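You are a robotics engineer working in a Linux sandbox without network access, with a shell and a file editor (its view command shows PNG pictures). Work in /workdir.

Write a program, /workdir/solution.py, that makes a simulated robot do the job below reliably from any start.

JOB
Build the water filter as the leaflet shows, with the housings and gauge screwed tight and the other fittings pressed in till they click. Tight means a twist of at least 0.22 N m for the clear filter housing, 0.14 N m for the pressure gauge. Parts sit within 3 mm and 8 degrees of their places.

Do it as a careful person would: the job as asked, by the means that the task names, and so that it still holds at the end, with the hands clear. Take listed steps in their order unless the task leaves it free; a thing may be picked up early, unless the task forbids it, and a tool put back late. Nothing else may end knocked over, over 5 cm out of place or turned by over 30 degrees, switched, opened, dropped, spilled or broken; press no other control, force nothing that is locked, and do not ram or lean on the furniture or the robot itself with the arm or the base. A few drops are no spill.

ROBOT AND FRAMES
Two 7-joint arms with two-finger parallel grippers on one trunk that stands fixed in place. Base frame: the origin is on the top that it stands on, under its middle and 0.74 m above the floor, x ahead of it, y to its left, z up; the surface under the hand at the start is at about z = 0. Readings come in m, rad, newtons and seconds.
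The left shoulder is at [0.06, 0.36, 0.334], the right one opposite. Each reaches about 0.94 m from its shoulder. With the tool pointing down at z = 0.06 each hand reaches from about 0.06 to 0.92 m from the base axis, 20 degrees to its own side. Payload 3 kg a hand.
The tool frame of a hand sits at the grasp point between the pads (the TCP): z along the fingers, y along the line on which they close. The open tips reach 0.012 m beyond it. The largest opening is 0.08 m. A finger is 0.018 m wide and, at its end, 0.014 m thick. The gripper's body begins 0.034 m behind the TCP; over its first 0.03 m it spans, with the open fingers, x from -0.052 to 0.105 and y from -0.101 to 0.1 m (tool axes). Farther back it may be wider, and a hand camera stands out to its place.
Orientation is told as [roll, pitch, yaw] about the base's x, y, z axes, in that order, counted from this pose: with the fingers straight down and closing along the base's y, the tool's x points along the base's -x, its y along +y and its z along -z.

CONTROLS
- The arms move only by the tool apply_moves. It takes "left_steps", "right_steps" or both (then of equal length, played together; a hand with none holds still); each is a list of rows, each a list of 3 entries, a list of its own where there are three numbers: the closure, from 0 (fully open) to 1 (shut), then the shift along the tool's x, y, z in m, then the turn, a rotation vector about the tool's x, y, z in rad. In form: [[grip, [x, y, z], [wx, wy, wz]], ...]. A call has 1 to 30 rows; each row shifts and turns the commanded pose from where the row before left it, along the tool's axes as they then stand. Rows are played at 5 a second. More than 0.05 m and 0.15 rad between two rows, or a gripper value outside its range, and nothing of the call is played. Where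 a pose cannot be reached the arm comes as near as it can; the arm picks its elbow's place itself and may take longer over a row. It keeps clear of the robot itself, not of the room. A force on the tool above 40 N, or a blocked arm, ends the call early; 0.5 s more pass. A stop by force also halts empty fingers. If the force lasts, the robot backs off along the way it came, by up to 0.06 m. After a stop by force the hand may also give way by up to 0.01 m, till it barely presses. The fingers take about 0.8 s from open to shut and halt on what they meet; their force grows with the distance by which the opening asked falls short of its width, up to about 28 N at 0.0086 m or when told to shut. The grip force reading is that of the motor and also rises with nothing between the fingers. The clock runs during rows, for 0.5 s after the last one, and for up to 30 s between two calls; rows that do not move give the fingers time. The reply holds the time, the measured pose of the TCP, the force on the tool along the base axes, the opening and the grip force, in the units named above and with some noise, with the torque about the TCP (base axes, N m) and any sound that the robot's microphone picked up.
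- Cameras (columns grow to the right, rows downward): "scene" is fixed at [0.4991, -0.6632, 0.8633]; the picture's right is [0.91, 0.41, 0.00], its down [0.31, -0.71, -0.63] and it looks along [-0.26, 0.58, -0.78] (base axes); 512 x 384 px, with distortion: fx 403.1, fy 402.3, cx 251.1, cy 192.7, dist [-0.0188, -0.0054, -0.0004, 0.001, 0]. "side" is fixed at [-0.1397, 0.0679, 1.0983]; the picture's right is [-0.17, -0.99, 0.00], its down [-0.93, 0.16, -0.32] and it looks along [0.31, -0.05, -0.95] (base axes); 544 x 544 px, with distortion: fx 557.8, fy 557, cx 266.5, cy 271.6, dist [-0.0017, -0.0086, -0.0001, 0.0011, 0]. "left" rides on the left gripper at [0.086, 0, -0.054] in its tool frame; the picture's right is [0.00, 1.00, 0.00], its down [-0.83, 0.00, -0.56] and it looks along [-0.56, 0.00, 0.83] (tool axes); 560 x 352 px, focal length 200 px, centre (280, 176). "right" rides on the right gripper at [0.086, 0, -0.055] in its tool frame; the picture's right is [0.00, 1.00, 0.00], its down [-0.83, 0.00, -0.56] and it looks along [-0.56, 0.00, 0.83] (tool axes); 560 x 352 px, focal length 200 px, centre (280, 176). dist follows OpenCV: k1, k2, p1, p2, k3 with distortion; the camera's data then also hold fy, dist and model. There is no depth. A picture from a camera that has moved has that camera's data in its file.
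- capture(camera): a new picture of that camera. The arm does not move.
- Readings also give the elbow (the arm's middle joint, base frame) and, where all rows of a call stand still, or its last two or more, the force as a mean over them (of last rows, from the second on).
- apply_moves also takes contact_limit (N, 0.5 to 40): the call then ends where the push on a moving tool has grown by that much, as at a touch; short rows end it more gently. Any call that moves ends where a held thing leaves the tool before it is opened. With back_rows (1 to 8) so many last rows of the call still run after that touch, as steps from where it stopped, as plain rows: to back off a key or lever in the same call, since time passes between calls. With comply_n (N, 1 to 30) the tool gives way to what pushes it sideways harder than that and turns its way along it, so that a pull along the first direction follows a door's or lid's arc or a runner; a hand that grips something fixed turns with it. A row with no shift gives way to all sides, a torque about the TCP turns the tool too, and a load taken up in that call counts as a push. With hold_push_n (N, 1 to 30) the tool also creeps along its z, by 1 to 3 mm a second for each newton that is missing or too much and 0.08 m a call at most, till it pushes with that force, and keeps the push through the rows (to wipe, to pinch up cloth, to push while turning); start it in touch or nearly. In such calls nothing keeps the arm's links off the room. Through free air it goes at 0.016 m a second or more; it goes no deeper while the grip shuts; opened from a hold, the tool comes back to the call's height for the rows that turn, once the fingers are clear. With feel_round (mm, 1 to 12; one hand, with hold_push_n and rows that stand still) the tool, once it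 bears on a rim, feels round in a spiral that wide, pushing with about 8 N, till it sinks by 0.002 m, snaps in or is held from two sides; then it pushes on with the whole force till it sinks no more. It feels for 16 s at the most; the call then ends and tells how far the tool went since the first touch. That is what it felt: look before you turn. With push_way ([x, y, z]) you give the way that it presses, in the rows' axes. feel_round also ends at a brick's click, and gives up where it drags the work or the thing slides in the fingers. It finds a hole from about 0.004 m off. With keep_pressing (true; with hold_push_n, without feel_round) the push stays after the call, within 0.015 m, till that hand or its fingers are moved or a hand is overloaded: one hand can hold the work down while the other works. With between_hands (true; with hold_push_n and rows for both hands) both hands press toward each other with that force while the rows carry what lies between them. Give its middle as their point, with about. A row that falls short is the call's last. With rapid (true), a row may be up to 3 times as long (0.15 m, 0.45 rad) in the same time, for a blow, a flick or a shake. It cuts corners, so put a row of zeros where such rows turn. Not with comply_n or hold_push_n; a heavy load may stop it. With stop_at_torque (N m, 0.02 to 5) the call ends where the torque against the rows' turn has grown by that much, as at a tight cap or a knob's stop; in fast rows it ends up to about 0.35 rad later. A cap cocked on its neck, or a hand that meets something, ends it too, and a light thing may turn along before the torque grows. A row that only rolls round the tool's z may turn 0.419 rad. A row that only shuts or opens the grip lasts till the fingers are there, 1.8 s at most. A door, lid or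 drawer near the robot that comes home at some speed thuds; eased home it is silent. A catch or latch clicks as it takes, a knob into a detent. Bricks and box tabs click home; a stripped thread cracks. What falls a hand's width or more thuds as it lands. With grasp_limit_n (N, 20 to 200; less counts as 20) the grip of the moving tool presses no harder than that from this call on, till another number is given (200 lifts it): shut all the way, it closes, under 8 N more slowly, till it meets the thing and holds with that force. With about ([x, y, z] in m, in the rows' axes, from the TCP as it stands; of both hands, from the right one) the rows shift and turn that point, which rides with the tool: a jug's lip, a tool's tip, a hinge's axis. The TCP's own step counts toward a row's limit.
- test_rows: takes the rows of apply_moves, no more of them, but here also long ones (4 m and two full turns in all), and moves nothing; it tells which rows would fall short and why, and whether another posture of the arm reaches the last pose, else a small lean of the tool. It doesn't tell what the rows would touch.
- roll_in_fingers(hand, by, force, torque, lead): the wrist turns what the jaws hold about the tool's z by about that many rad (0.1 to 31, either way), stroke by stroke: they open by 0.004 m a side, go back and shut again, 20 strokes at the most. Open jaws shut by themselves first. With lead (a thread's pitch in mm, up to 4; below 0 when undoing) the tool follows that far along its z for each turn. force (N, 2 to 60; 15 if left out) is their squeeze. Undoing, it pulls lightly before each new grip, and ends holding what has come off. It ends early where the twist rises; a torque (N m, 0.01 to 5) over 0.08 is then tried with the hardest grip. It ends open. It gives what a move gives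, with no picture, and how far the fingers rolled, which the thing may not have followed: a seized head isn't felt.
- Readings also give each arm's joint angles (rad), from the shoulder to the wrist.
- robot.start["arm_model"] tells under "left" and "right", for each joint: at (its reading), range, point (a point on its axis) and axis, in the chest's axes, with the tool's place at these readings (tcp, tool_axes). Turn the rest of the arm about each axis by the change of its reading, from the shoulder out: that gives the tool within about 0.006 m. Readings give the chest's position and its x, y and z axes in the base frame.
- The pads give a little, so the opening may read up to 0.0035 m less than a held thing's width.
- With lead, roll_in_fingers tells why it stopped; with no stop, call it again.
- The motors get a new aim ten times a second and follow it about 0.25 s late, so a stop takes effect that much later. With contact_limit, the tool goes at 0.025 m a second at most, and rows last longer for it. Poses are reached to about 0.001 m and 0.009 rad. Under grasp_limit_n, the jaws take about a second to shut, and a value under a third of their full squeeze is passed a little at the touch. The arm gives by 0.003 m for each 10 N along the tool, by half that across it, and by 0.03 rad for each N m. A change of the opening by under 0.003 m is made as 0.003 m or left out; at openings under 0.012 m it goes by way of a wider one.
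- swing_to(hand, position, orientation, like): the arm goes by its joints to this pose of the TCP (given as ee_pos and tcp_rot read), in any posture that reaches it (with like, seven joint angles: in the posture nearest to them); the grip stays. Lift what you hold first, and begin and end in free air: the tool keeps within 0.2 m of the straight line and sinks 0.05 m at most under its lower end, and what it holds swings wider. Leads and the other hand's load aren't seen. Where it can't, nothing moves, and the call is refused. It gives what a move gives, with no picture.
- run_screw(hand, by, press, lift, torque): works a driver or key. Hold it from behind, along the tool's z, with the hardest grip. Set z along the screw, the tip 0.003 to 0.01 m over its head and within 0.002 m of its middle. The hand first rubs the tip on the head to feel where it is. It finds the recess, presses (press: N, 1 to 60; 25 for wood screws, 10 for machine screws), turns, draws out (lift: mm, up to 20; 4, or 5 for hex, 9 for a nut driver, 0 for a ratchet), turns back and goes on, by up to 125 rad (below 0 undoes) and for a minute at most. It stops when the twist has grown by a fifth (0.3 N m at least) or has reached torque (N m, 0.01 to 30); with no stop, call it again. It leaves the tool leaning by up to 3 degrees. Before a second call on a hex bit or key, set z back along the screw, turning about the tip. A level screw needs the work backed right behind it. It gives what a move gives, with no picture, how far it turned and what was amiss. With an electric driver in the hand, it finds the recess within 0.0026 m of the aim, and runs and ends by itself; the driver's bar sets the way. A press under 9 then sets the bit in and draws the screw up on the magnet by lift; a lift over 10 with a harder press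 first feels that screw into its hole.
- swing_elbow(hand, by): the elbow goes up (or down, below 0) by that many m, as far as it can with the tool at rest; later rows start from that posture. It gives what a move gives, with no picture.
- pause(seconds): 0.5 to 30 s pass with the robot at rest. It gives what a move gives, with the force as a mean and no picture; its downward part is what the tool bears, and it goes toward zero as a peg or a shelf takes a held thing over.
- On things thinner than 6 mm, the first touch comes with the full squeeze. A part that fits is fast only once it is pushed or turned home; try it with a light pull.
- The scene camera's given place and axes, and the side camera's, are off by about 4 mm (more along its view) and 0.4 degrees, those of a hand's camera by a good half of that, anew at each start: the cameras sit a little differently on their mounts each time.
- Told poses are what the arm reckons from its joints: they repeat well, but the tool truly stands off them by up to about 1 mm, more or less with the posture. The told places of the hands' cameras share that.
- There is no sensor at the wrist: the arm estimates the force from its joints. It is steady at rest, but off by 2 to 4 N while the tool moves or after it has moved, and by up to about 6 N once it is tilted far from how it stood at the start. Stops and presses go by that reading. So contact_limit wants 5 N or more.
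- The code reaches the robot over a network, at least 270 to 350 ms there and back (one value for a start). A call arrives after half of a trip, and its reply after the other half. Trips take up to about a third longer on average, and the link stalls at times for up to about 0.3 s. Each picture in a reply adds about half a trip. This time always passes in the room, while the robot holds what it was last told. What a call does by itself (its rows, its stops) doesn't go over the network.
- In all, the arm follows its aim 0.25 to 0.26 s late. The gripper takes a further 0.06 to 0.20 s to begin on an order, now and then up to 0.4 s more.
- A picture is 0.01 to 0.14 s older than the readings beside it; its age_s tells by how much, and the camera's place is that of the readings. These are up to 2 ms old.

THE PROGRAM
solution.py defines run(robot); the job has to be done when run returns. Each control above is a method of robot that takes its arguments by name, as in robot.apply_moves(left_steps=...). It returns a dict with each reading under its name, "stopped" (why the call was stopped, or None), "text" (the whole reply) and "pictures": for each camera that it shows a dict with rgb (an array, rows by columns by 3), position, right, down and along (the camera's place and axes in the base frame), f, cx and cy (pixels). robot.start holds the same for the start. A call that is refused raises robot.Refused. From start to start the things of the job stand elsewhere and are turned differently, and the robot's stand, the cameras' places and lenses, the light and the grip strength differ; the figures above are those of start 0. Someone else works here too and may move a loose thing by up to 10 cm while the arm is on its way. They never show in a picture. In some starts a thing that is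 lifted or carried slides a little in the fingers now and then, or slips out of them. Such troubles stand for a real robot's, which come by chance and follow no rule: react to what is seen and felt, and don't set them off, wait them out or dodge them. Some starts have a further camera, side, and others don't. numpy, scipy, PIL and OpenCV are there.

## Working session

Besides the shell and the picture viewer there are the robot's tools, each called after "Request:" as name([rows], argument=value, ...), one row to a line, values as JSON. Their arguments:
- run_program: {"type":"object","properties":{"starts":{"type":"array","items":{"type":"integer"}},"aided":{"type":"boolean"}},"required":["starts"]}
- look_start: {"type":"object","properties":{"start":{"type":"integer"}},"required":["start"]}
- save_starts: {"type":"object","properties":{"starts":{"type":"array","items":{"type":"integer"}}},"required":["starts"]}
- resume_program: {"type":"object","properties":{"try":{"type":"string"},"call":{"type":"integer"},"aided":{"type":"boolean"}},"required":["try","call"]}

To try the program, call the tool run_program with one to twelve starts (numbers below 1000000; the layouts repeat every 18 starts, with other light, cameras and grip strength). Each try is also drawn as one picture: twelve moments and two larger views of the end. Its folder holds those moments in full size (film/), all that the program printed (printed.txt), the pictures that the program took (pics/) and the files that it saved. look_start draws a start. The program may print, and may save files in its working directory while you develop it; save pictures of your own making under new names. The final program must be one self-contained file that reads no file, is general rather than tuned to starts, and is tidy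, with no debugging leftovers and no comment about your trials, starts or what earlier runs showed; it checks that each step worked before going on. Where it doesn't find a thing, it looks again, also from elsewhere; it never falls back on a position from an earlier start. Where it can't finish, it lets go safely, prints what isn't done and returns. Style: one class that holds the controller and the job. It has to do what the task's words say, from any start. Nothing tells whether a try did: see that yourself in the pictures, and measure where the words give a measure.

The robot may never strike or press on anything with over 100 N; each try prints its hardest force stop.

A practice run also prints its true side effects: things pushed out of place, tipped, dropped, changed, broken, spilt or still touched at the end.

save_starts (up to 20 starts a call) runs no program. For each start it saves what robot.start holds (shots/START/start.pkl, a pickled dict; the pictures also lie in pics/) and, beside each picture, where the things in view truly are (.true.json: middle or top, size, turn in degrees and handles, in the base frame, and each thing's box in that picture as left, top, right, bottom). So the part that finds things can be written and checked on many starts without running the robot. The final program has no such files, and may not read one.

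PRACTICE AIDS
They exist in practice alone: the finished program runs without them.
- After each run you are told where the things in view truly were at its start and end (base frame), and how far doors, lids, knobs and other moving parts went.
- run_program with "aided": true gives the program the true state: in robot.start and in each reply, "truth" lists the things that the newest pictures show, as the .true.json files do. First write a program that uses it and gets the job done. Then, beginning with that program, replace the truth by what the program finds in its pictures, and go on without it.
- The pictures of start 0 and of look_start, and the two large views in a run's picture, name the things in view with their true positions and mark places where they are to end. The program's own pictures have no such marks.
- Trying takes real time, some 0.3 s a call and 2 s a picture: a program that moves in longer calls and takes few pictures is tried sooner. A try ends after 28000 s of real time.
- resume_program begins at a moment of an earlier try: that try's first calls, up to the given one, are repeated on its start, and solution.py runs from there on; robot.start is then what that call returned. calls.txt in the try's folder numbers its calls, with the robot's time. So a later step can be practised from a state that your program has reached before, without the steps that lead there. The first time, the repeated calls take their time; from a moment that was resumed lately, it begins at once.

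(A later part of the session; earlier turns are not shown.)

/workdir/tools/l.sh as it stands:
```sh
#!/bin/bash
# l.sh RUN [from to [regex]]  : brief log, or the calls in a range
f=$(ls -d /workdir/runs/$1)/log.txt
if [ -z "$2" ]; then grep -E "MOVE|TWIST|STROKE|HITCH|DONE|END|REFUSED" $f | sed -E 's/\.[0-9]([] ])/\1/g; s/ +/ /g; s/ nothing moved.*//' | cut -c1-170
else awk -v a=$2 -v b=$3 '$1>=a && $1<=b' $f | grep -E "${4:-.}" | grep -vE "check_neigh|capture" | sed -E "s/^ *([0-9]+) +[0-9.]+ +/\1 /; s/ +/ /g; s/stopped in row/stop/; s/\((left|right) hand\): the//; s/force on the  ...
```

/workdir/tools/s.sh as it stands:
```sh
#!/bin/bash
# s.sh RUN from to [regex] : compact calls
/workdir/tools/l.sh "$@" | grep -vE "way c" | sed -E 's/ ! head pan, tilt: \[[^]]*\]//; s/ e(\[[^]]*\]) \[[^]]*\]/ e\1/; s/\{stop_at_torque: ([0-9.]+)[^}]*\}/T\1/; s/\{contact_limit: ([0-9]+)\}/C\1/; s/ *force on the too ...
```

```bash
cd /workdir; tools/s.sh 020_start98 435 478 | grep -v swing | cut -c1-130; echo; tools/s.sh 020_start102 395 405 | cut -c1-130;  tools/s.sh 020_start102 303 310 | cut -c1-130
```

```text
435 . r 1 [405.4 40.3 67.4] op 49.7 
435 TWIST 0.75 run3.01
435 DONE gauge run3.01
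435 MOVE stopper right [379.8 248.8 35.3] tilt45 op33 c1.3 -> right [346.4 51.3 62.5] tilt45 op33 c1.1 final w15 z27 gc0.8 cpu78 r
436 . r 2 [404.8 40.2 157.2] op 49.7 
438 . r 1 [379.9 249.2 155.2] op 33.7 
439 approach stopper s1.34 f0.90 d[1.5 -1.4 -0.0] [381.3 247.4 20.5] err[0.3 -0.6 -0.5] tilt 0.3/0
440 . r 3 [381.7 247.1 61.0] e[0.4 -0.3 1.2] op 33.7 
441 approach stopper s0.50 f0.45 d[0.2 -0.0 -0.0] [381.5 247.4 20.5] err[-82.5 -61.6 4.5] tilt 0.4/90
441 approach stopper s0.50 f0.45 d[0.2 -0.0 -0.0] [381.5 247.4 20.5] err[-82.5 -61.6 4.5] tilt 0.4/90
442 . r 10 C8 [381.4 247.0 34.4] e[-0.0 -0.4 -1.0] op 33.7 
443 . r 1 [381.4 246.9 34.5] op 0.0 
444 . r 1 [381.4 246.9 34.4] op 32.9 
444 HITCH fingers did not get the stopper 
445 . r 3 [381.2 247.1 154.2] op 32.9 
448 . l 1 [382.7 347.6 221.3] op 79.7 
453 search stopper s0.84 f0.54 [463.9 308.3 17.8] err[-0.1 -0.7 1.8] tilt 81.9/90
453 MOVE stopper right [455.3 302.3 26.5] tilt7 op33 c0.3 -> right [348.7 59.9 59.4] tilt75 op33 c3.7 final w15 z24 gc1.2 cpu79 re
456 approach stopper s1.00 f0.65 d[0.3 -0.0 0.0] [464.2 308.2 16.0] err[0.2 -0.8 -0.0] tilt 82.1/90
457 . r 3 [455.8 302.3 51.5] e[0.2 0.1 1.0] op 32.9 
458 approach stopper s0.97 f0.64 d[0.1 0.1 0.0] [464.3 308.3 16.0] err[0.3 -0.7 0.0] tilt 82.2/90
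459 . r 10 C8 [455.8 302.0 25.8] op 32.9 
460 . r 1 [455.8 302.0 25.9] op 14.8 
461 . r 3 [455.7 302.0 49.5] op 14.6 
462 . r 2 [455.4 301.7 139.2] op 14.6 
464 prior stopper [346.0 51.6 167.3] err[-0.0 -0.4 0.3] tilt 0.2/8
464 held stopper s0.86 f0.72 [346.2 52.4 170.6] err[0.2 0.4 3.6] tilt 5.0/8
464 track base s0.61 f0.62 d[-0.1 0.5 0.0] [335.5 9.2 28.0] err[-0.5 -0.8 -1.0] tilt 0.0/0 yaw 165.8/166.0
464 track base s0.61 f0.63 d[0.9 -0.4 0.0] [335.5 9.3 28.0] err[-0.5 -0.7 -1.0] tilt 0.0/0 yaw 165.8/166.0
465 . r 3 [348.7 59.6 80.8] op 14.6 
466 prior stopper [346.3 50.5 69.7] err[0.3 0.5 0.7] tilt 4.8/3
466 held stopper s0.73 f0.66 [345.0 46.9 75.5] err[-1.0 -3.1 6.5] tilt 32.3/3
466 track base s0.66 f0.66 d[0.1 0.0 -0.1] [335.6 9.2 27.9] err[-0.4 -0.8 -1.1] tilt 0.0/0 yaw 165.9/166.0
466 track base s0.65 f0.66 d[0.1 0.0 -0.1] [335.6 9.2 27.9] err[-0.4 -0.8 -1.1] tilt 0.0/0 yaw 165.9/166.0
466 HITCH stopper needs another stance 
466 MOVE stopper held -> right [346.6 60.3 58.9] tilt47 op33 c1.3 final w15 z24 gc1.2 cpu80 real2062
467 . r 3 [349.1 59.6 200.4] op 14.6 
469 prior stopper [346.8 58.0 164.7] err[-0.2 -0.0 -0.3] tilt 27.4/35
469 held stopper s0.74 f0.61 [346.6 57.4 164.5] err[-0.4 -0.6 -0.5] tilt 30.7/35
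469 track base s0.66 f0.69 d[0.1 -0.4 0.2] [335.7 8.8 28.2] err[-0.3 -1.2 -0.8] tilt 0.0/0 yaw 165.9/166.0
469 track base s0.66 f0.69 d[0.1 -0.4 0.2] [335.7 8.8 28.2] err[-0.3 -1.2 -0.8] tilt 0.0/0 yaw 165.9/166.0
469 HITCH stopper needs another stance 
469 MOVE stopper held -> right [349.1 60.8 58.8] tilt78 op33 c4.8 final w15 z24 gc1.2 cpu80 real2069
471 prior stopper [346.8 52.2 167.6] err[-0.2 0.2 -0.4] tilt 3.1/5
471 held stopper s0.77 f0.64 [346.8 51.6 167.7] err[-0.2 -0.4 -0.3] tilt 2.0/5
471 track base s0.58 f0.64 d[0.1 -0.1 -0.0] [335.8 8.7 28.0] err[-0.2 -1.3 -1.0] tilt 0.0/0 yaw 165.8/166.0
471 track base s0.57 f0.63 d[1.0 0.6 -0.0] [335.7 8.5 28.0] err[-0.3 -1.5 -1.0] tilt 0.0/0 yaw 165.7/166.0
472 . r 3 [349.3 60.8 82.5] op 14.6 
473 prior stopper [346.9 51.7 71.5] err[-0.1 0.7 -0.5] tilt 5.1/3
473 held stopper s0.44 f0.39 [346.5 51.0 72.8] err[-0.5 -0.0 0.8] tilt 4.4/3
473 track base s0.66 f0.64 d[-0.3 0.2 -0.3] [335.5 8.9 27.7] err[-0.5 -1.1 -1.3] tilt 0.0/0 yaw 165.9/166.0
473 track base s0.66 f0.64 d[-0.3 0.1 -0.3] [335.5 8.9 27.7] err[-0.5 -1.1 -1.3] tilt 0.0/0 yaw 165.9/166.0
474 . r 8 C8 [348.6 60.5 68.7] e[-0.3 -0.1 11.0] op 14.6 ! stop 6
475 . r 4 C8 [348.8 60.8 61.1] e[-0.0 0.1 3.4] op 14.6 ! stop 4
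476 . r 2 C8 [348.8 60.9 61.0] e[-0.1 0.3 3.3] op 14.6 ! stop 2
477 . r 17 C27 [349.0 61.4 57.7] e[0.1 0.8 13.0] op 14.6 ! heard: snap stop 15
478 . r 5 [349.8 61.1 97.4] op 33.7 
478 DONE stopper 
478 MOVE knob right [246.7 -191.7 25.4] tilt30 op47 c0.6 -> right [288.0 66.2 57.6] tilt30 op47 c1.3 final w29 z17 gc0.0 cpu81 rea

395 . r 1 [377.1 44.8 67.1] op 49.5 
395 TWIST 0.67 run3.00
395 DONE gauge run3.00
395 MOVE stopper right [347.5 183.2 27.3] tilt45 op33 c1.3 -> right [317.9 40.8 62.0] tilt45 op33 c1.1 final w15 z27 gc0.8 cpu82 r
396 . r 2 [376.7 44.8 157.2] op 49.5 
397 . r swing [347.8 183.5 147.5] op 49.5 dq0.04
398 . r 1 [347.8 183.5 147.4] op 33.7 
399 approach stopper s1.02 f0.60 d[-0.9 -2.0 0.0] [346.6 181.3 12.5] err[-1.4 -5.7 -3.5] tilt 0.2/90
400 . r 3 [346.9 181.3 52.5] op 33.7 
401 approach stopper s0.89 f0.53 d[-0.3 0.1 0.0] [346.3 181.4 12.5] err[-1.7 -5.6 -3.5] tilt 0.4/90
401 approach stopper s0.89 f0.53 d[-0.3 0.1 0.0] [346.3 181.4 12.5] err[-1.7 -5.6 -3.5] tilt 0.4/90
402 . r 10 C8 [346.3 181.6 27.2] op 33.7 
403 . r 1 [346.3 181.7 27.4] op 18.8 
404 . r 1 [346.3 181.3 27.1] op 32.7 
404 HITCH fingers did not get the stopper 
405 . r 3 [346.2 180.5 147.8] e[-0.1 -1.0 0.5] op 32.7 
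303 REFUSED swing_to it found no way there; nothing moved {hand: left, position: [0.36135567905616883, 0.32211160091370283, 0.1647
304 . l 30 [402.2 264.1 150.2] op 35.6 
305 . l 11 [362.3 321.9 165.1] e[1.0 -0.2 0.3] op 35.6 
306 prior elbow [350.6 315.1 150.1] err[0.6 0.1 1.1] tilt 0.1/0 yaw 120.3/-62.0
306 held elbow s1.17 f0.72 [350.4 314.2 149.5] err[0.4 -0.8 0.5] tilt 0.7/0 yaw 119.1/-62.0
306 track grey board sockets s0.21 f0.13 d[0.5 0.9 -0.0] [359.0 267.1 11.0] err[-3.0 -6.9 -0.0] tilt 0.0/0 yaw -94.3/-95.0
306 track grey board sockets s0.87 f0.64 d[0.4 -0.4 0.0] [361.9 273.9 11.0] err[-0.1 -0.1 0.0] tilt 0.0/0 yaw -94.3/-95.0
306 HITCH elbow needs another stance 
306 MOVE elbow held -> left [349.7 330.5 44.9] tilt61 op55 c11.7 w37 z35 gc2.8 cpu79 real1470
307 . l 1 [361.8 321.6 195.2] op 35.6 
308 . l swing [349.9 330.7 165.1] op 35.3 dq0.01
309 prior elbow [350.3 317.0 150.3] err[-0.7 1.0 1.3] tilt 0.8/0 yaw -178.4/-3.0
309 held elbow s0.95 f0.58 [350.7 314.9 150.1] err[-0.3 -1.1 1.1] tilt 0.3/0 yaw -179.7/-3.0
309 track grey board sockets s0.83 f0.64 d[-0.4 0.3 0.0] [361.6 274.2 11.0] err[-0.4 0.2 0.0] tilt 0.0/0 yaw -94.3/-95.0
309 track grey board sockets s0.82 f0.62 d[0.6 -0.6 0.0] [361.6 274.3 11.0] err[-0.4 0.3 0.0] tilt 0.0/0 yaw -94.3/-95.0
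310 . l 3 [349.4 332.4 69.6] op 35.3 
```

```bash
cd /workdir; wc -l src/*; ls tools; cat tools/build.sh; ls runs 2>/dev/null | tail -20; ls
```

```text
   262 src/10_geometry.py
   101 src/20_models.py
    93 src/30_vision.py
    76 src/32_colour.py
   339 src/34_search.py
    77 src/36_track.py
   115 src/40_arm.py
   363 src/42_plan.py
   130 src/44_ways.py
   703 src/60_builder.py
    74 src/90_dev.py
  2333 total
_a.py
b.sh
bad.sh
basic.py
build.sh
callset.py
crop.py
data.py
ed.py
exp.py
fits.py
held.py
heldset.py
l.sh
lib.py
m_all.py
m_base.py
m_cal.py
m_pad.py
m_parts.py
m_spout.py
measure.py
mont.py
par.sh
pics.py
replay.py
rings.py
s.sh
seatmap.py
show.py
snap.py
t.py
t_cal.py
t_find.py
t_held.py
t_held.sh
t_ik.py
t_nudge.py
t_plan.py
t_probe.py
t_snap.py
t_track.py
top.py
trackset.py
truths.py
why.py
#!/bin/bash
# build.sh [final]
cd /workdir
if [ "$1" = final ]; then cat src/[1-6]*.py > solution.py; else cat src/[1-9]*.py > solution.py; fi
python -m py_compile solution.py && wc -l solution.py
019_start11
019_start14
019_start17
019_start3
019_start4
019_start5
019_start6
019_start9
020_start100
020_start101
020_start102
020_start103
020_start104
020_start105
020_start106
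020_start90
020_start91
020_start92
020_start97
020_start98
__pycache__
pics
runs
shots
solution.py
src
start0
tools
view
```

```bash
cd /workdir; sed -n 1,420p src/60_builder.py
```

```text
# ---------------------------------------------------------------- the job

# Heights on the base, in mm, at which a part enters its place, at which the hand leaves it, and at which it ends.
HEIGHTS = {"ring": (55, 55, 34), **{colour: (56, 37, 37) for colour in COLLARS}, "housing": (129, 45.4, 38),
           "elbow": (47.7, 35.7, 35.7), "gauge": (45.5, 40, 36.3), "stopper": (45.5, 35, 35),
           "knob": (52.5, 40.5, 40.5), "spout": (53.5, 35.5, 35.5)}
LEAFLET_ORDER = ([("ring", place) for place in COLLARS.values()] + list(COLLARS.items())
                 + [("housing", place) for place in COLLARS.values()] + list(PORTS.items()))
PUSH_FITS = ("elbow", "stopper", "knob", "spout")
TIGHT_TWIST = {"housing": 0.22, "gauge": 0.14}
PROOF_TURN = {"housing": 0.04, "gauge": 0.055}
THREAD_RUN = 3 * 2 * math.pi
GREY_BOARD_PARTS = ("housing", "ring", "stopper", "elbow")
SEARCH_ORDER = ("blue board", "grey board", "leaflet", *["housing"] * 3, *["ring"] * 3, "green", "black", "cream",
                "stopper", "knob", "gauge", "elbow", "spout")
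# Eye, heading and dip of the left camera for the first look round; the right one mirrors them.
SURVEY = (((0.30, 0.02, 0.31), -20, 80), ((0.30, 0.12, 0.29), -90, 70), ((0.33, 0.20, 0.33), 0, 85),
          ((0.29, 0.34, 0.33), 0, 80), ((0.42, 0.47, 0.33), 0, 85), ((0.40, 0.52, 0.33), -80, 75))
TABLE = ((0.12, -0.6), (0.66, 0.62))
TABLE_SPOTS = [np.array([x, y, 0.03]) for x in (0.22, 0.46) for y in (-0.5, -0.25, 0, 0.25, 0.5)]
ARM_STIFFNESS = 3000
THINNEST = 0.0008
PECKS = [0.75 * MM * math.sqrt(k + 1) * level(2.4 * k) for k in range(1, 21)]


def closure_for(opening):
    return round(float(np.clip(1 - opening / 0.08, 0, 1)), 3)


class FilterBuilder:
    """Builds the water filter. Whatever goes amiss raises a RuntimeError, and the step is planned anew."""

    def __init__(self, robot):
        self.robot, self.state, self.clicks, self.tries_in_hand = robot, robot.start, 0, 0
        self.dice = np.random.default_rng(0)
        chest = frame(self.state["chest position"], np.transpose(self.state["chest axes"]))
        self.arms = [Record(name=name, side=side, chain=make_chain(self.state["arm_model"][name], chest), failures=[],
                            mount=Record(error=np.eye(4), doubt=8), closure=0.0, stance=None, part=None, grip=None)
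                     for name, side in (("left", 1), ("right", -1))]
        for arm, other in (self.arms, self.arms[::-1]):
            arm.aim, arm.other, arm.idle_twin = self.tool(arm), other, arm_thing(other.chain, PARKED)
        self.things, self.missing = [make_thing("robot", np.eye(4))], []
        self.base, self.walls = None, make_thing("walls", frame((0.63, 0.63, 0)))
        self.steps = [Record(kind=kind, place=place, part=None, run=0.0, stops=0, done=False)
                      for kind, place in LEAFLET_ORDER]

    # ........................................................... readings

    def read(self, arm, name):
        return np.array(self.state[f"{arm.name}_{name}"], float)

    def tool(self, arm):
        return frame(self.read(arm, "ee_pos"), Rotation.from_euler("xyz", self.read(arm, "tcp_rot")).as_matrix() @ DOWN)

    def bearing(self, arm):
        return self.read(arm, "contact_force")[2]

    def note(self, arm, reply, may_stop=False):
        """Takes in the reply to a move and keeps the commanded pose in step. Tells whether the move was stopped."""
        before, self.state = self.tool(arm), reply
        heard = [line for line in reply["text"].splitlines() if line.startswith("heard")]
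        self.clicks += any("snap" in line or "click" in line for line in heard)
        tool, short = self.tool(arm), "out of reach" in reply["text"]
        if reply["stopped"] or short:
            arm.aim = tool
        elif pose_gap(before, tool)[0] > 0.02 and length(self.read(arm, "contact_force")) < 6:
            arm.aim = halfway(arm.aim, tool)
        if arm.part and self.read(arm, "opening") < 0.15 * arm.grip.width:
            part, arm.part = arm.part, None
            part.pose = frame(tool[:3, 3] * (1, 1, 0))
            self.missing.append(part)
            raise RuntimeError(f"the {part.kind} slipped out of the fingers")
        if short or reply["stopped"] and not may_stop:
            raise self.failure(arm, "the arm did not get through")
        return bool(reply["stopped"])

    def failure(self, arm, why):
        """The error to raise where a stance has not worked; later plans avoid that stance."""
        arm.failures += [arm.stance.tool] if arm.stance else []
        return RuntimeError(why)

    # ............................................................. motion

    def play(self, arm, poses, **options):
        """Moves through poses and openings of the fingers, one a row. Tells whether one of the options stopped it."""
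        for first in range(0, len(poses), 30):
            rows = []
            for pose in poses[first:first + 30]:
                if np.isscalar(pose):
                    arm.closure, pose = closure_for(pose), arm.aim
                change = inverse(arm.aim) @ pose
                shift, spin = change[:3, 3].round(4), turn_vector(change).round(3)
                arm.aim = arm.aim @ frame(shift, turn(spin))
                rows.append([arm.closure, shift.tolist(), spin.tolist()])
            reply = self.robot.apply_moves(**{f"{arm.name}_steps": rows}, **options)
            if self.note(arm, reply, may_stop=bool(set(options) - {"rapid"})):
                return True
        return False

    def glide(self, arm, goal, step=0.045, **options):
        return self.play(arm, between(arm.aim, goal, step), **options)

    def lower(self, arm, goal, height, left=np.inf):
        """Comes straight down to the goal from a height, unless it is stopped twice with as much left. Gives that."""
        top = shifted(goal, height * Z)
        clear = shifted(arm.aim, max(0, top[2, 3] - arm.aim[2, 3]) * Z)
        poses = between(arm.aim, clear) + between(clear, top) + between(top, goal, 0.003 if height < 0.04 else 0.004)
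        while self.play(arm, poses, contact_limit=8) and arm.aim[2, 3] - goal[2, 3] < left - 0.001:
            left, poses = arm.aim[2, 3] - goal[2, 3], between(arm.aim, goal, 0.003)
            if left < 0.001:
                break
        return self.tool(arm)[2, 3] - goal[2, 3]

    def relax(self, arm):
        """Takes the push off whatever the hand bears on."""
        if self.bearing(arm) > 7:
            self.glide(arm, shifted(arm.aim, (self.bearing(arm) - 2) / ARM_STIFFNESS * Z))

    def set_fingers(self, arm, opening):
        if closure_for(opening) != arm.closure or self.read(arm, "opening") < opening - 0.003:
            self.play(arm, [opening])
        return float(self.read(arm, "opening"))

    def swing(self, arm, rung):
        """Goes by the joints to a pose and posture, or by rows along the same way."""
        start = self.read(arm, "joint angles")
        if length(start - rung.posture) > 0.2:
            try:
                reply = self.robot.swing_to(hand=arm.name, position=rung.tool[:3, 3].tolist(),
                                            orientation=roll_pitch_yaw(rung.tool[:3, :3] @ DOWN),
                                            like=rung.posture.tolist())
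                arm.aim = rung.tool
                return self.note(arm, reply)
            except self.robot.Refused:
                pass
        tools = [arm.aim, *joint_frames(arm.chain, joint_line(start, rung.posture, 0.08))[1:-1, 7], rung.tool]
        return self.play(arm, [pose for a, b in zip(tools, tools[1:]) for pose in between(a, b)])

    def travel(self, stance, alone=True):
        """Takes a hand over everything to somewhere straight above a stance, with the other arm out of the way."""
        arm = stance.arm
        if alone:
            self.park(arm.other)
        if arm.closure == 1 and not arm.part:
            self.set_fingers(arm, self.read(arm, "opening") + 0.012)
        arm.stance, points = stance, [HAND_POINTS, finger_points(self.read(arm, "opening"))]
        if arm.part:
            points.append(local(arm.grip.pose, probes(arm.part.kind).hull))
        start = Record(tool=arm.aim, posture=self.read(arm, "joint angles"))
        idle = arm_thing(arm.other.chain, self.read(arm.other, "joint angles"))
        way = plan_way(self.scene(), arm.chain, start, stance, np.vstack(points), idle, self.dice)
        if way.cost == np.inf:
            raise self.failure(arm, "there is no free way for the arm")
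        if way.rungs[0].tool[2, 3] > arm.aim[2, 3]:
            self.glide(arm, way.rungs[0].tool)
        for rung in way.rungs[1:]:
            self.swing(arm, rung)

    def park(self, arm):
        if length(self.read(arm, "joint angles") - PARKED) > 0.25:
            tool = joint_frames(arm.chain, PARKED)[0, 7]
            self.travel(Record(arm=arm, tool=tool, posture=PARKED), alone=False)
            self.sink_to(arm, tool)

    def sink_to(self, arm, tool):
        """Comes down through free air to a pose, if that lies much lower. Tells whether it did."""
        higher = arm.aim[2, 3] > tool[2, 3] + 0.01
        if higher:
            self.glide(arm, tool)
        return higher

    # ............................................................. seeing

    def others(self, *things):
        return [other for other in self.things if all(other is not thing for thing in things)]

    def scene(self, *without, arms=None, thorough=False):
        things = self.others(*without) + [self.walls]
        return Record(arms=arms or [arm for arm in self.arms if not arm.part], things=things, thorough=thorough,
                      maps=relief(things + [make_thing("berth", np.eye(4))]))

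    def snapshot(self, arm):
        picture = self.robot.capture(camera=arm.name)["pictures"][arm.name]
        return picture, arm.mount, self.tool(arm), float(self.read(arm, "opening"))

    def look(self, arm):
        return read_view(*self.snapshot(arm))

    def survey(self, again):
        """Looks over the whole table with both cameras, finds how they sit on the hands, and finds the things."""
        shots = []
        for arm in self.arms:
            self.glide(arm, frame((*arm.aim[:2, 3], 0.37), DOWN))
            self.glide(arm, frame((0.38, 0.05 + 0.35 * arm.side, 0.34), DOWN))
        for arm, (eye, heading, dip) in itertools.product(self.arms, SURVEY):
            eye = np.multiply(eye, (1, arm.side, 1)) + bool(again) * self.dice.uniform(0, 0.02, 3)
            self.glide(arm, lookout(eye, heading * arm.side, dip))
            shots.append(self.snapshot(arm))
        views, mounts = [read_view(*shot) for shot in shots], [arm.mount for arm in self.arms]
        self.things, self.missing = self.things[:1], []
        base = search("base", views, (0.1, -0.3), (0.6, 0.3), self.things, self.dice)
        if not base or base.score < 0.45:
            raise RuntimeError("the base is not to be seen")
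        refine([(view, base) for view in views], (6, 5, 4, 3, 2, 2, 1.5, 1), mounts)
        refine([pad_sighting(view) for view in views], (3, 2, 1.5, 1, 1, 0.7), mounts)
        for mount in mounts:
            mount.doubt = 3
        views = [read_view(*shot) for shot in shots]
        self.things.append(settle("base", base.pose[None], views, self.things, self.dice))
        left = 0.4 + table_edge(views[3:6], np.array([0.55, 0.4, 0]), Y, 0.35)
        self.walls.pose = frame((0.45 + table_edge(views[3:6], np.array([0.45, left - 0.17, 0]), X, 0.15), left, 0))
        for kind in SEARCH_ORDER:
            self.find_first(kind, views, again)
        self.base = self.things[1]

    def find_first(self, kind, views, again):
        """Finds a thing in the survey's views: a part round its own board first, then anywhere."""
        tray = "grey board" if kind in GREY_BOARD_PARTS else "blue board"
        boards = [thing.pose for thing in self.things if thing.kind == tray and kind not in FURNITURE]
        areas = [(board[:2, 3] - 0.2, board[:2, 3] + 0.2) for board in boards] + [TABLE]
        hints, best = likely_poses(kind, self.things, self.dice), Record(score=0)
        for tries, area in zip((6, 12), areas):
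            found = best.score < 0.8 and search(kind, views, *area, self.things, self.dice, hints, tries)
            best = found if found and found.score > best.score else best
        if best.score > 0.75 - 0.1 * again * (kind in FURNITURE):
            self.things.append(best)
            best.pose = best.pose if kind in FURNITURE else at_rest(kind, best.pose, self.things)
        elif kind in FURNITURE:
            raise RuntimeError(f"the {kind} is not to be seen")
        else:
            self.missing.append(best if best.score else make_thing(kind, boards[0]))

    def lose(self, thing):
        """The error to raise where a thing is not where it was; it is looked for before anything else is done."""
        self.things = self.others(thing)
        self.missing.append(thing)
        if self.step_of(thing):
            self.step_of(thing).part = None
        return RuntimeError(f"the {thing.kind} is not where it was")

    def look_round(self, place, count, dips=(56, 78)):
        """Views of a place on the table from several sides."""
        stances, views = lookouts(self.scene(), place, dips), []
        for _ in range(count * bool(stances)):
            arm = stances[0].arm
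            now = self.read(arm, "joint angles")
            best = min(stances, key=lambda stance: stance.cost + 0.5 * length(stance.posture - now))
            self.travel(best)
            self.set_fingers(arm, 0.08)
            self.sink_to(arm, best.tool)
            views.append(self.look(arm))
            for stance in stances:
                stance.cost += 6 * math.exp(-(length(stance.eye - best.eye) / 0.13) ** 2)
        return views

    def find_holder(self, thing, views, hints):
        """The base or a board at its old pose or near one of the hints, judged with whatever sits on it."""
        was, found = thing.pose, []
        screens = [other for other in self.things if not self.step_of(other)]
        for pose in (settle(thing.kind, np.array(hints), views, screens, self.dice).pose, was):
            self.move_to(thing, pose)
            found.append(refit(thing.kind, pose, views, leeway((0.005, 0.005, 0), 0.03 * Z), self.things, WIDE_SPREADS))
        best = max(found, key=lambda seen: seen.fit)
        return Record(pose=best.pose, score=best.fit / 0.6)

    def find_again(self, thing):
        """Looks for a thing round where it was, then farther and farther away."""
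        was, views = np.append(middle_of(thing)[:2], 0.03), []
        for place in [was] + sorted(TABLE_SPOTS, key=lambda spot: length(spot - was)):
            views += self.look_round(place, 3 if place is was else 2)
            moves = self.dice.normal(0, (0.07, 0.07, 0.3), (300, 3)) * self.dice.random((300, 1))
            hints = [shifted(turned(thing.pose, turn(spin * Z), was), (x, y, 0)) for x, y, spin in [(0, 0, 0), *moves]]
            if thing.kind in FURNITURE:
                found = views and self.find_holder(thing, views, hints)
            else:
                found = views and search(thing.kind, views, place - 0.2, place + 0.2, self.things, self.dice, hints)
            if found and found.score > 0.72:
                self.missing = [other for other in self.missing if other is not thing]
                self.things.append(thing)
                self.move_to(thing, found.pose)
                self.check_neighbours(views[-3:], thing, middle_of(thing))
                return
        raise LookupError(f"the {thing.kind} is nowhere to be seen")

    def check_neighbours(self, views, target, place):
        """Makes sure that the loose parts round a place still are where they were, as far as they can be seen."""
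        gone = []
        for thing in self.others(target):
            if thing.kind in HOLDS and not self.step_of(thing) and length((middle_of(thing) - place)[:2]) < 0.2:
                screens = self.others(thing) + [arm.part for arm in self.arms if arm.part]
                hull = carry(thing.pose, probes(thing.kind).hull)
                clear = [view for view in views if in_sight(view, hull, screens).mean() > 0.7]
                if clear and refit(thing.kind, thing.pose, clear, leeway(0.002, 0.03), screens, (2, 1)).score < 0.4:
                    seen = refit_near(thing.kind, thing.pose, clear, RESTING_PLAY, screens)
                    self.move_to(thing, seen.pose)
                    gone += [self.lose(thing)] if seen.score < 0.7 else []
        if gone:
            raise gone[0]

    # ........................................................ bookkeeping

    def step_of(self, part):
        return next((step for step in self.steps if step.part is part), None)

    def loose_parts(self, *kinds):
        return [thing for thing in self.things if thing.kind in kinds and not self.step_of(thing)]

    def seat(self, step, stage):
        """The pose of a step's part as it enters (0), as the hand leaves it (1) or at its end (2), or in between."""
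        height = np.interp(stage, (0, 1, 2), HEIGHTS[step.kind])
        return self.base.pose @ frame(np.array([*step.place, height]) * MM, turn((step.kind == "elbow") * math.pi * Z))

    def seated_pose(self, step):
        return self.seat(step, 1 + step.run / THREAD_RUN if step.kind in TIGHT_TWIST else 2)

    def move_to(self, thing, pose):
        """Notes a thing's new pose; the parts that sit on the base go with it."""
        thing.pose = pose if thing.kind in FURNITURE else at_rest(thing.kind, pose, self.things)
        for step in self.steps:
            if step.part:
                step.part.pose = self.seated_pose(step)

    def track(self, thing, view):
        """Fits the base, or a board's sockets, to a close view. Gives the motion by which its pose was put right."""
        kind = f"{thing.kind} sockets" if thing.kind in SOCKETS else thing.kind
        screens = self.others(thing) + [arm.part for arm in self.arms if arm.part]
        flat = frame(thing.pose[:3, 3] * (1, 1, 0), thing.pose[:3, :3])
        play = leeway((0.003, 0.003, 0.0005), (0.02 if thing is self.base else 0.003) * Z)
        seen = refit_near(kind, flat, [view], play, screens, WIDE_SPREADS)
        if seen.shown < 135 if thing is self.base else seen.shown < 40 or seen.fit < 0.6:
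            return np.eye(4)
        if seen.fit < 0.4:
            raise self.lose(thing)
        change = seen.pose @ inverse(thing.pose)
        self.move_to(thing, seen.pose)
        return change

    # ........................................................... handling

    def approach(self, part, stance):
        """Brings the open fingers down round a part, as the camera shows it on the way. Gives the tool's goal."""
        arm, offset = stance.arm, inverse(part.pose) @ stance.tool
        self.travel(stance)
        self.set_fingers(arm, stance.opening)
        views = [self.look(arm)]
        self.check_neighbours(views, part, middle_of(part))
        top = carry(part.pose, probes(part.kind).hull)[:, 2].max()
        hover = top + 0.012 - carry(stance.tool, FINGER_POINTS)[:, 2].min()
        for closer in (True, False):
            if self.step_of(part):
                self.track(self.base, views[-1])
            seen = refit_near(part.kind, part.pose, views, RESTING_PLAY, self.others(part))
            if seen.score < 0.5:
                raise self.lose(part)
            self.move_to(part, seen.pose)
            tool = part.pose @ offset
            if np.any(np.greater(pose_gap(tool, stance.tool), (0.007, 0.15))):
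                raise RuntimeError(f"the {part.kind} has moved a little")
            if not (closer and self.sink_to(arm, shifted(tool, hover * Z))):
                break
            views.append(self.look(arm))
        if self.lower(arm, tool, arm.aim[2, 3] - tool[2, 3] - 0.003) > 0.003:
            self.glide(arm, shifted(tool, hover * Z))
            self.lose(part)
            raise self.failure(arm, f"the fingers met something beside the {part.kind}")
        self.relax(arm)
        return tool

    def close_on(self, part, stance):
        width = self.set_fingers(stance.arm, 0)
        if not max(stance.grip.width - 0.005, THINNEST) < width < stance.grip.width + 0.003:
            self.set_fingers(stance.arm, stance.opening)
            self.lose(part)
            raise self.failure(stance.arm, f"the fingers did not get the {part.kind}")

    def take(self, part, stance):
        arm = stance.arm
        tool = self.approach(part, stance)
        self.close_on(part, stance)
        miss = local(tool, self.read(arm, "ee_pos")) * (1, 0, 1)
        pose, steady = stance.grip.pose @ frame(miss), abs(part.pose[2, 2]) > 0.9999 and part.kind != "ring"
        arm.part, arm.grip = part, Record(**{**vars(stance.grip), "pose": pose}, first=pose, wobble=0.03 - 0.02 * steady)
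        self.things = self.others(part)
        self.glide(arm, shifted(arm.aim, 0.024 * Z), 0.008)

    def line_up(self, stance, holder):
        """Holds the part just over where it goes, as the camera shows both. Gives the part's pose there."""
        arm, part, goal = stance.arm, stance.arm.part, stance.part
        self.travel(stance)
        for closer in (True, False):
            view = self.look(arm)
            part.pose = refit_held(part.kind, view.tool @ inverse(arm.grip.first), view, arm.grip.wobble, self.dice).pose
            arm.grip.pose = inverse(part.pose) @ view.tool
            if holder:
                goal = self.track(holder, view) @ goal
            if closer:
                self.check_neighbours([view], part, goal[:3, 3])
            tool = goal @ arm.grip.pose
            if np.any(np.greater(pose_gap(tool, stance.tool), (0.008, 0.1))):
                raise RuntimeError(f"the {part.kind} needs another stance")
            if not (closer and self.sink_to(arm, shifted(tool, (stance.depth + 0.014) * Z))):
                break
        return goal

    def feel_for_hole(self, arm, tool, force):
        """Lets a short part slide round on the rim till it sinks in. Gives the tool's goal below that place."""
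        self.relax(arm)
        self.play(arm, [arm.aim] * 5, hold_push_n=force, feel_round=4, push_way=(-arm.aim[2, :3]).tolist())
        arm.aim = shifted(self.tool(arm), -max(0, self.bearing(arm) - 3) / ARM_STIFFNESS * Z)
        return frame((*arm.aim[:2, 3], tool[2, 3]), tool[:3, :3])

    def peck_for_hole(self, arm, tool, slack):
        """Tries places round about with a long part, lifting it in between. Gives the tool's goal where it sinks in.

        First a look tells whether the part is in already and has only slid down in the fingers.
        """
        view, kind = self.look(arm), arm.part.kind
        held, left = view.tool @ inverse(arm.grip.pose), view.tool[2, 3] - tool[2, 3]
```

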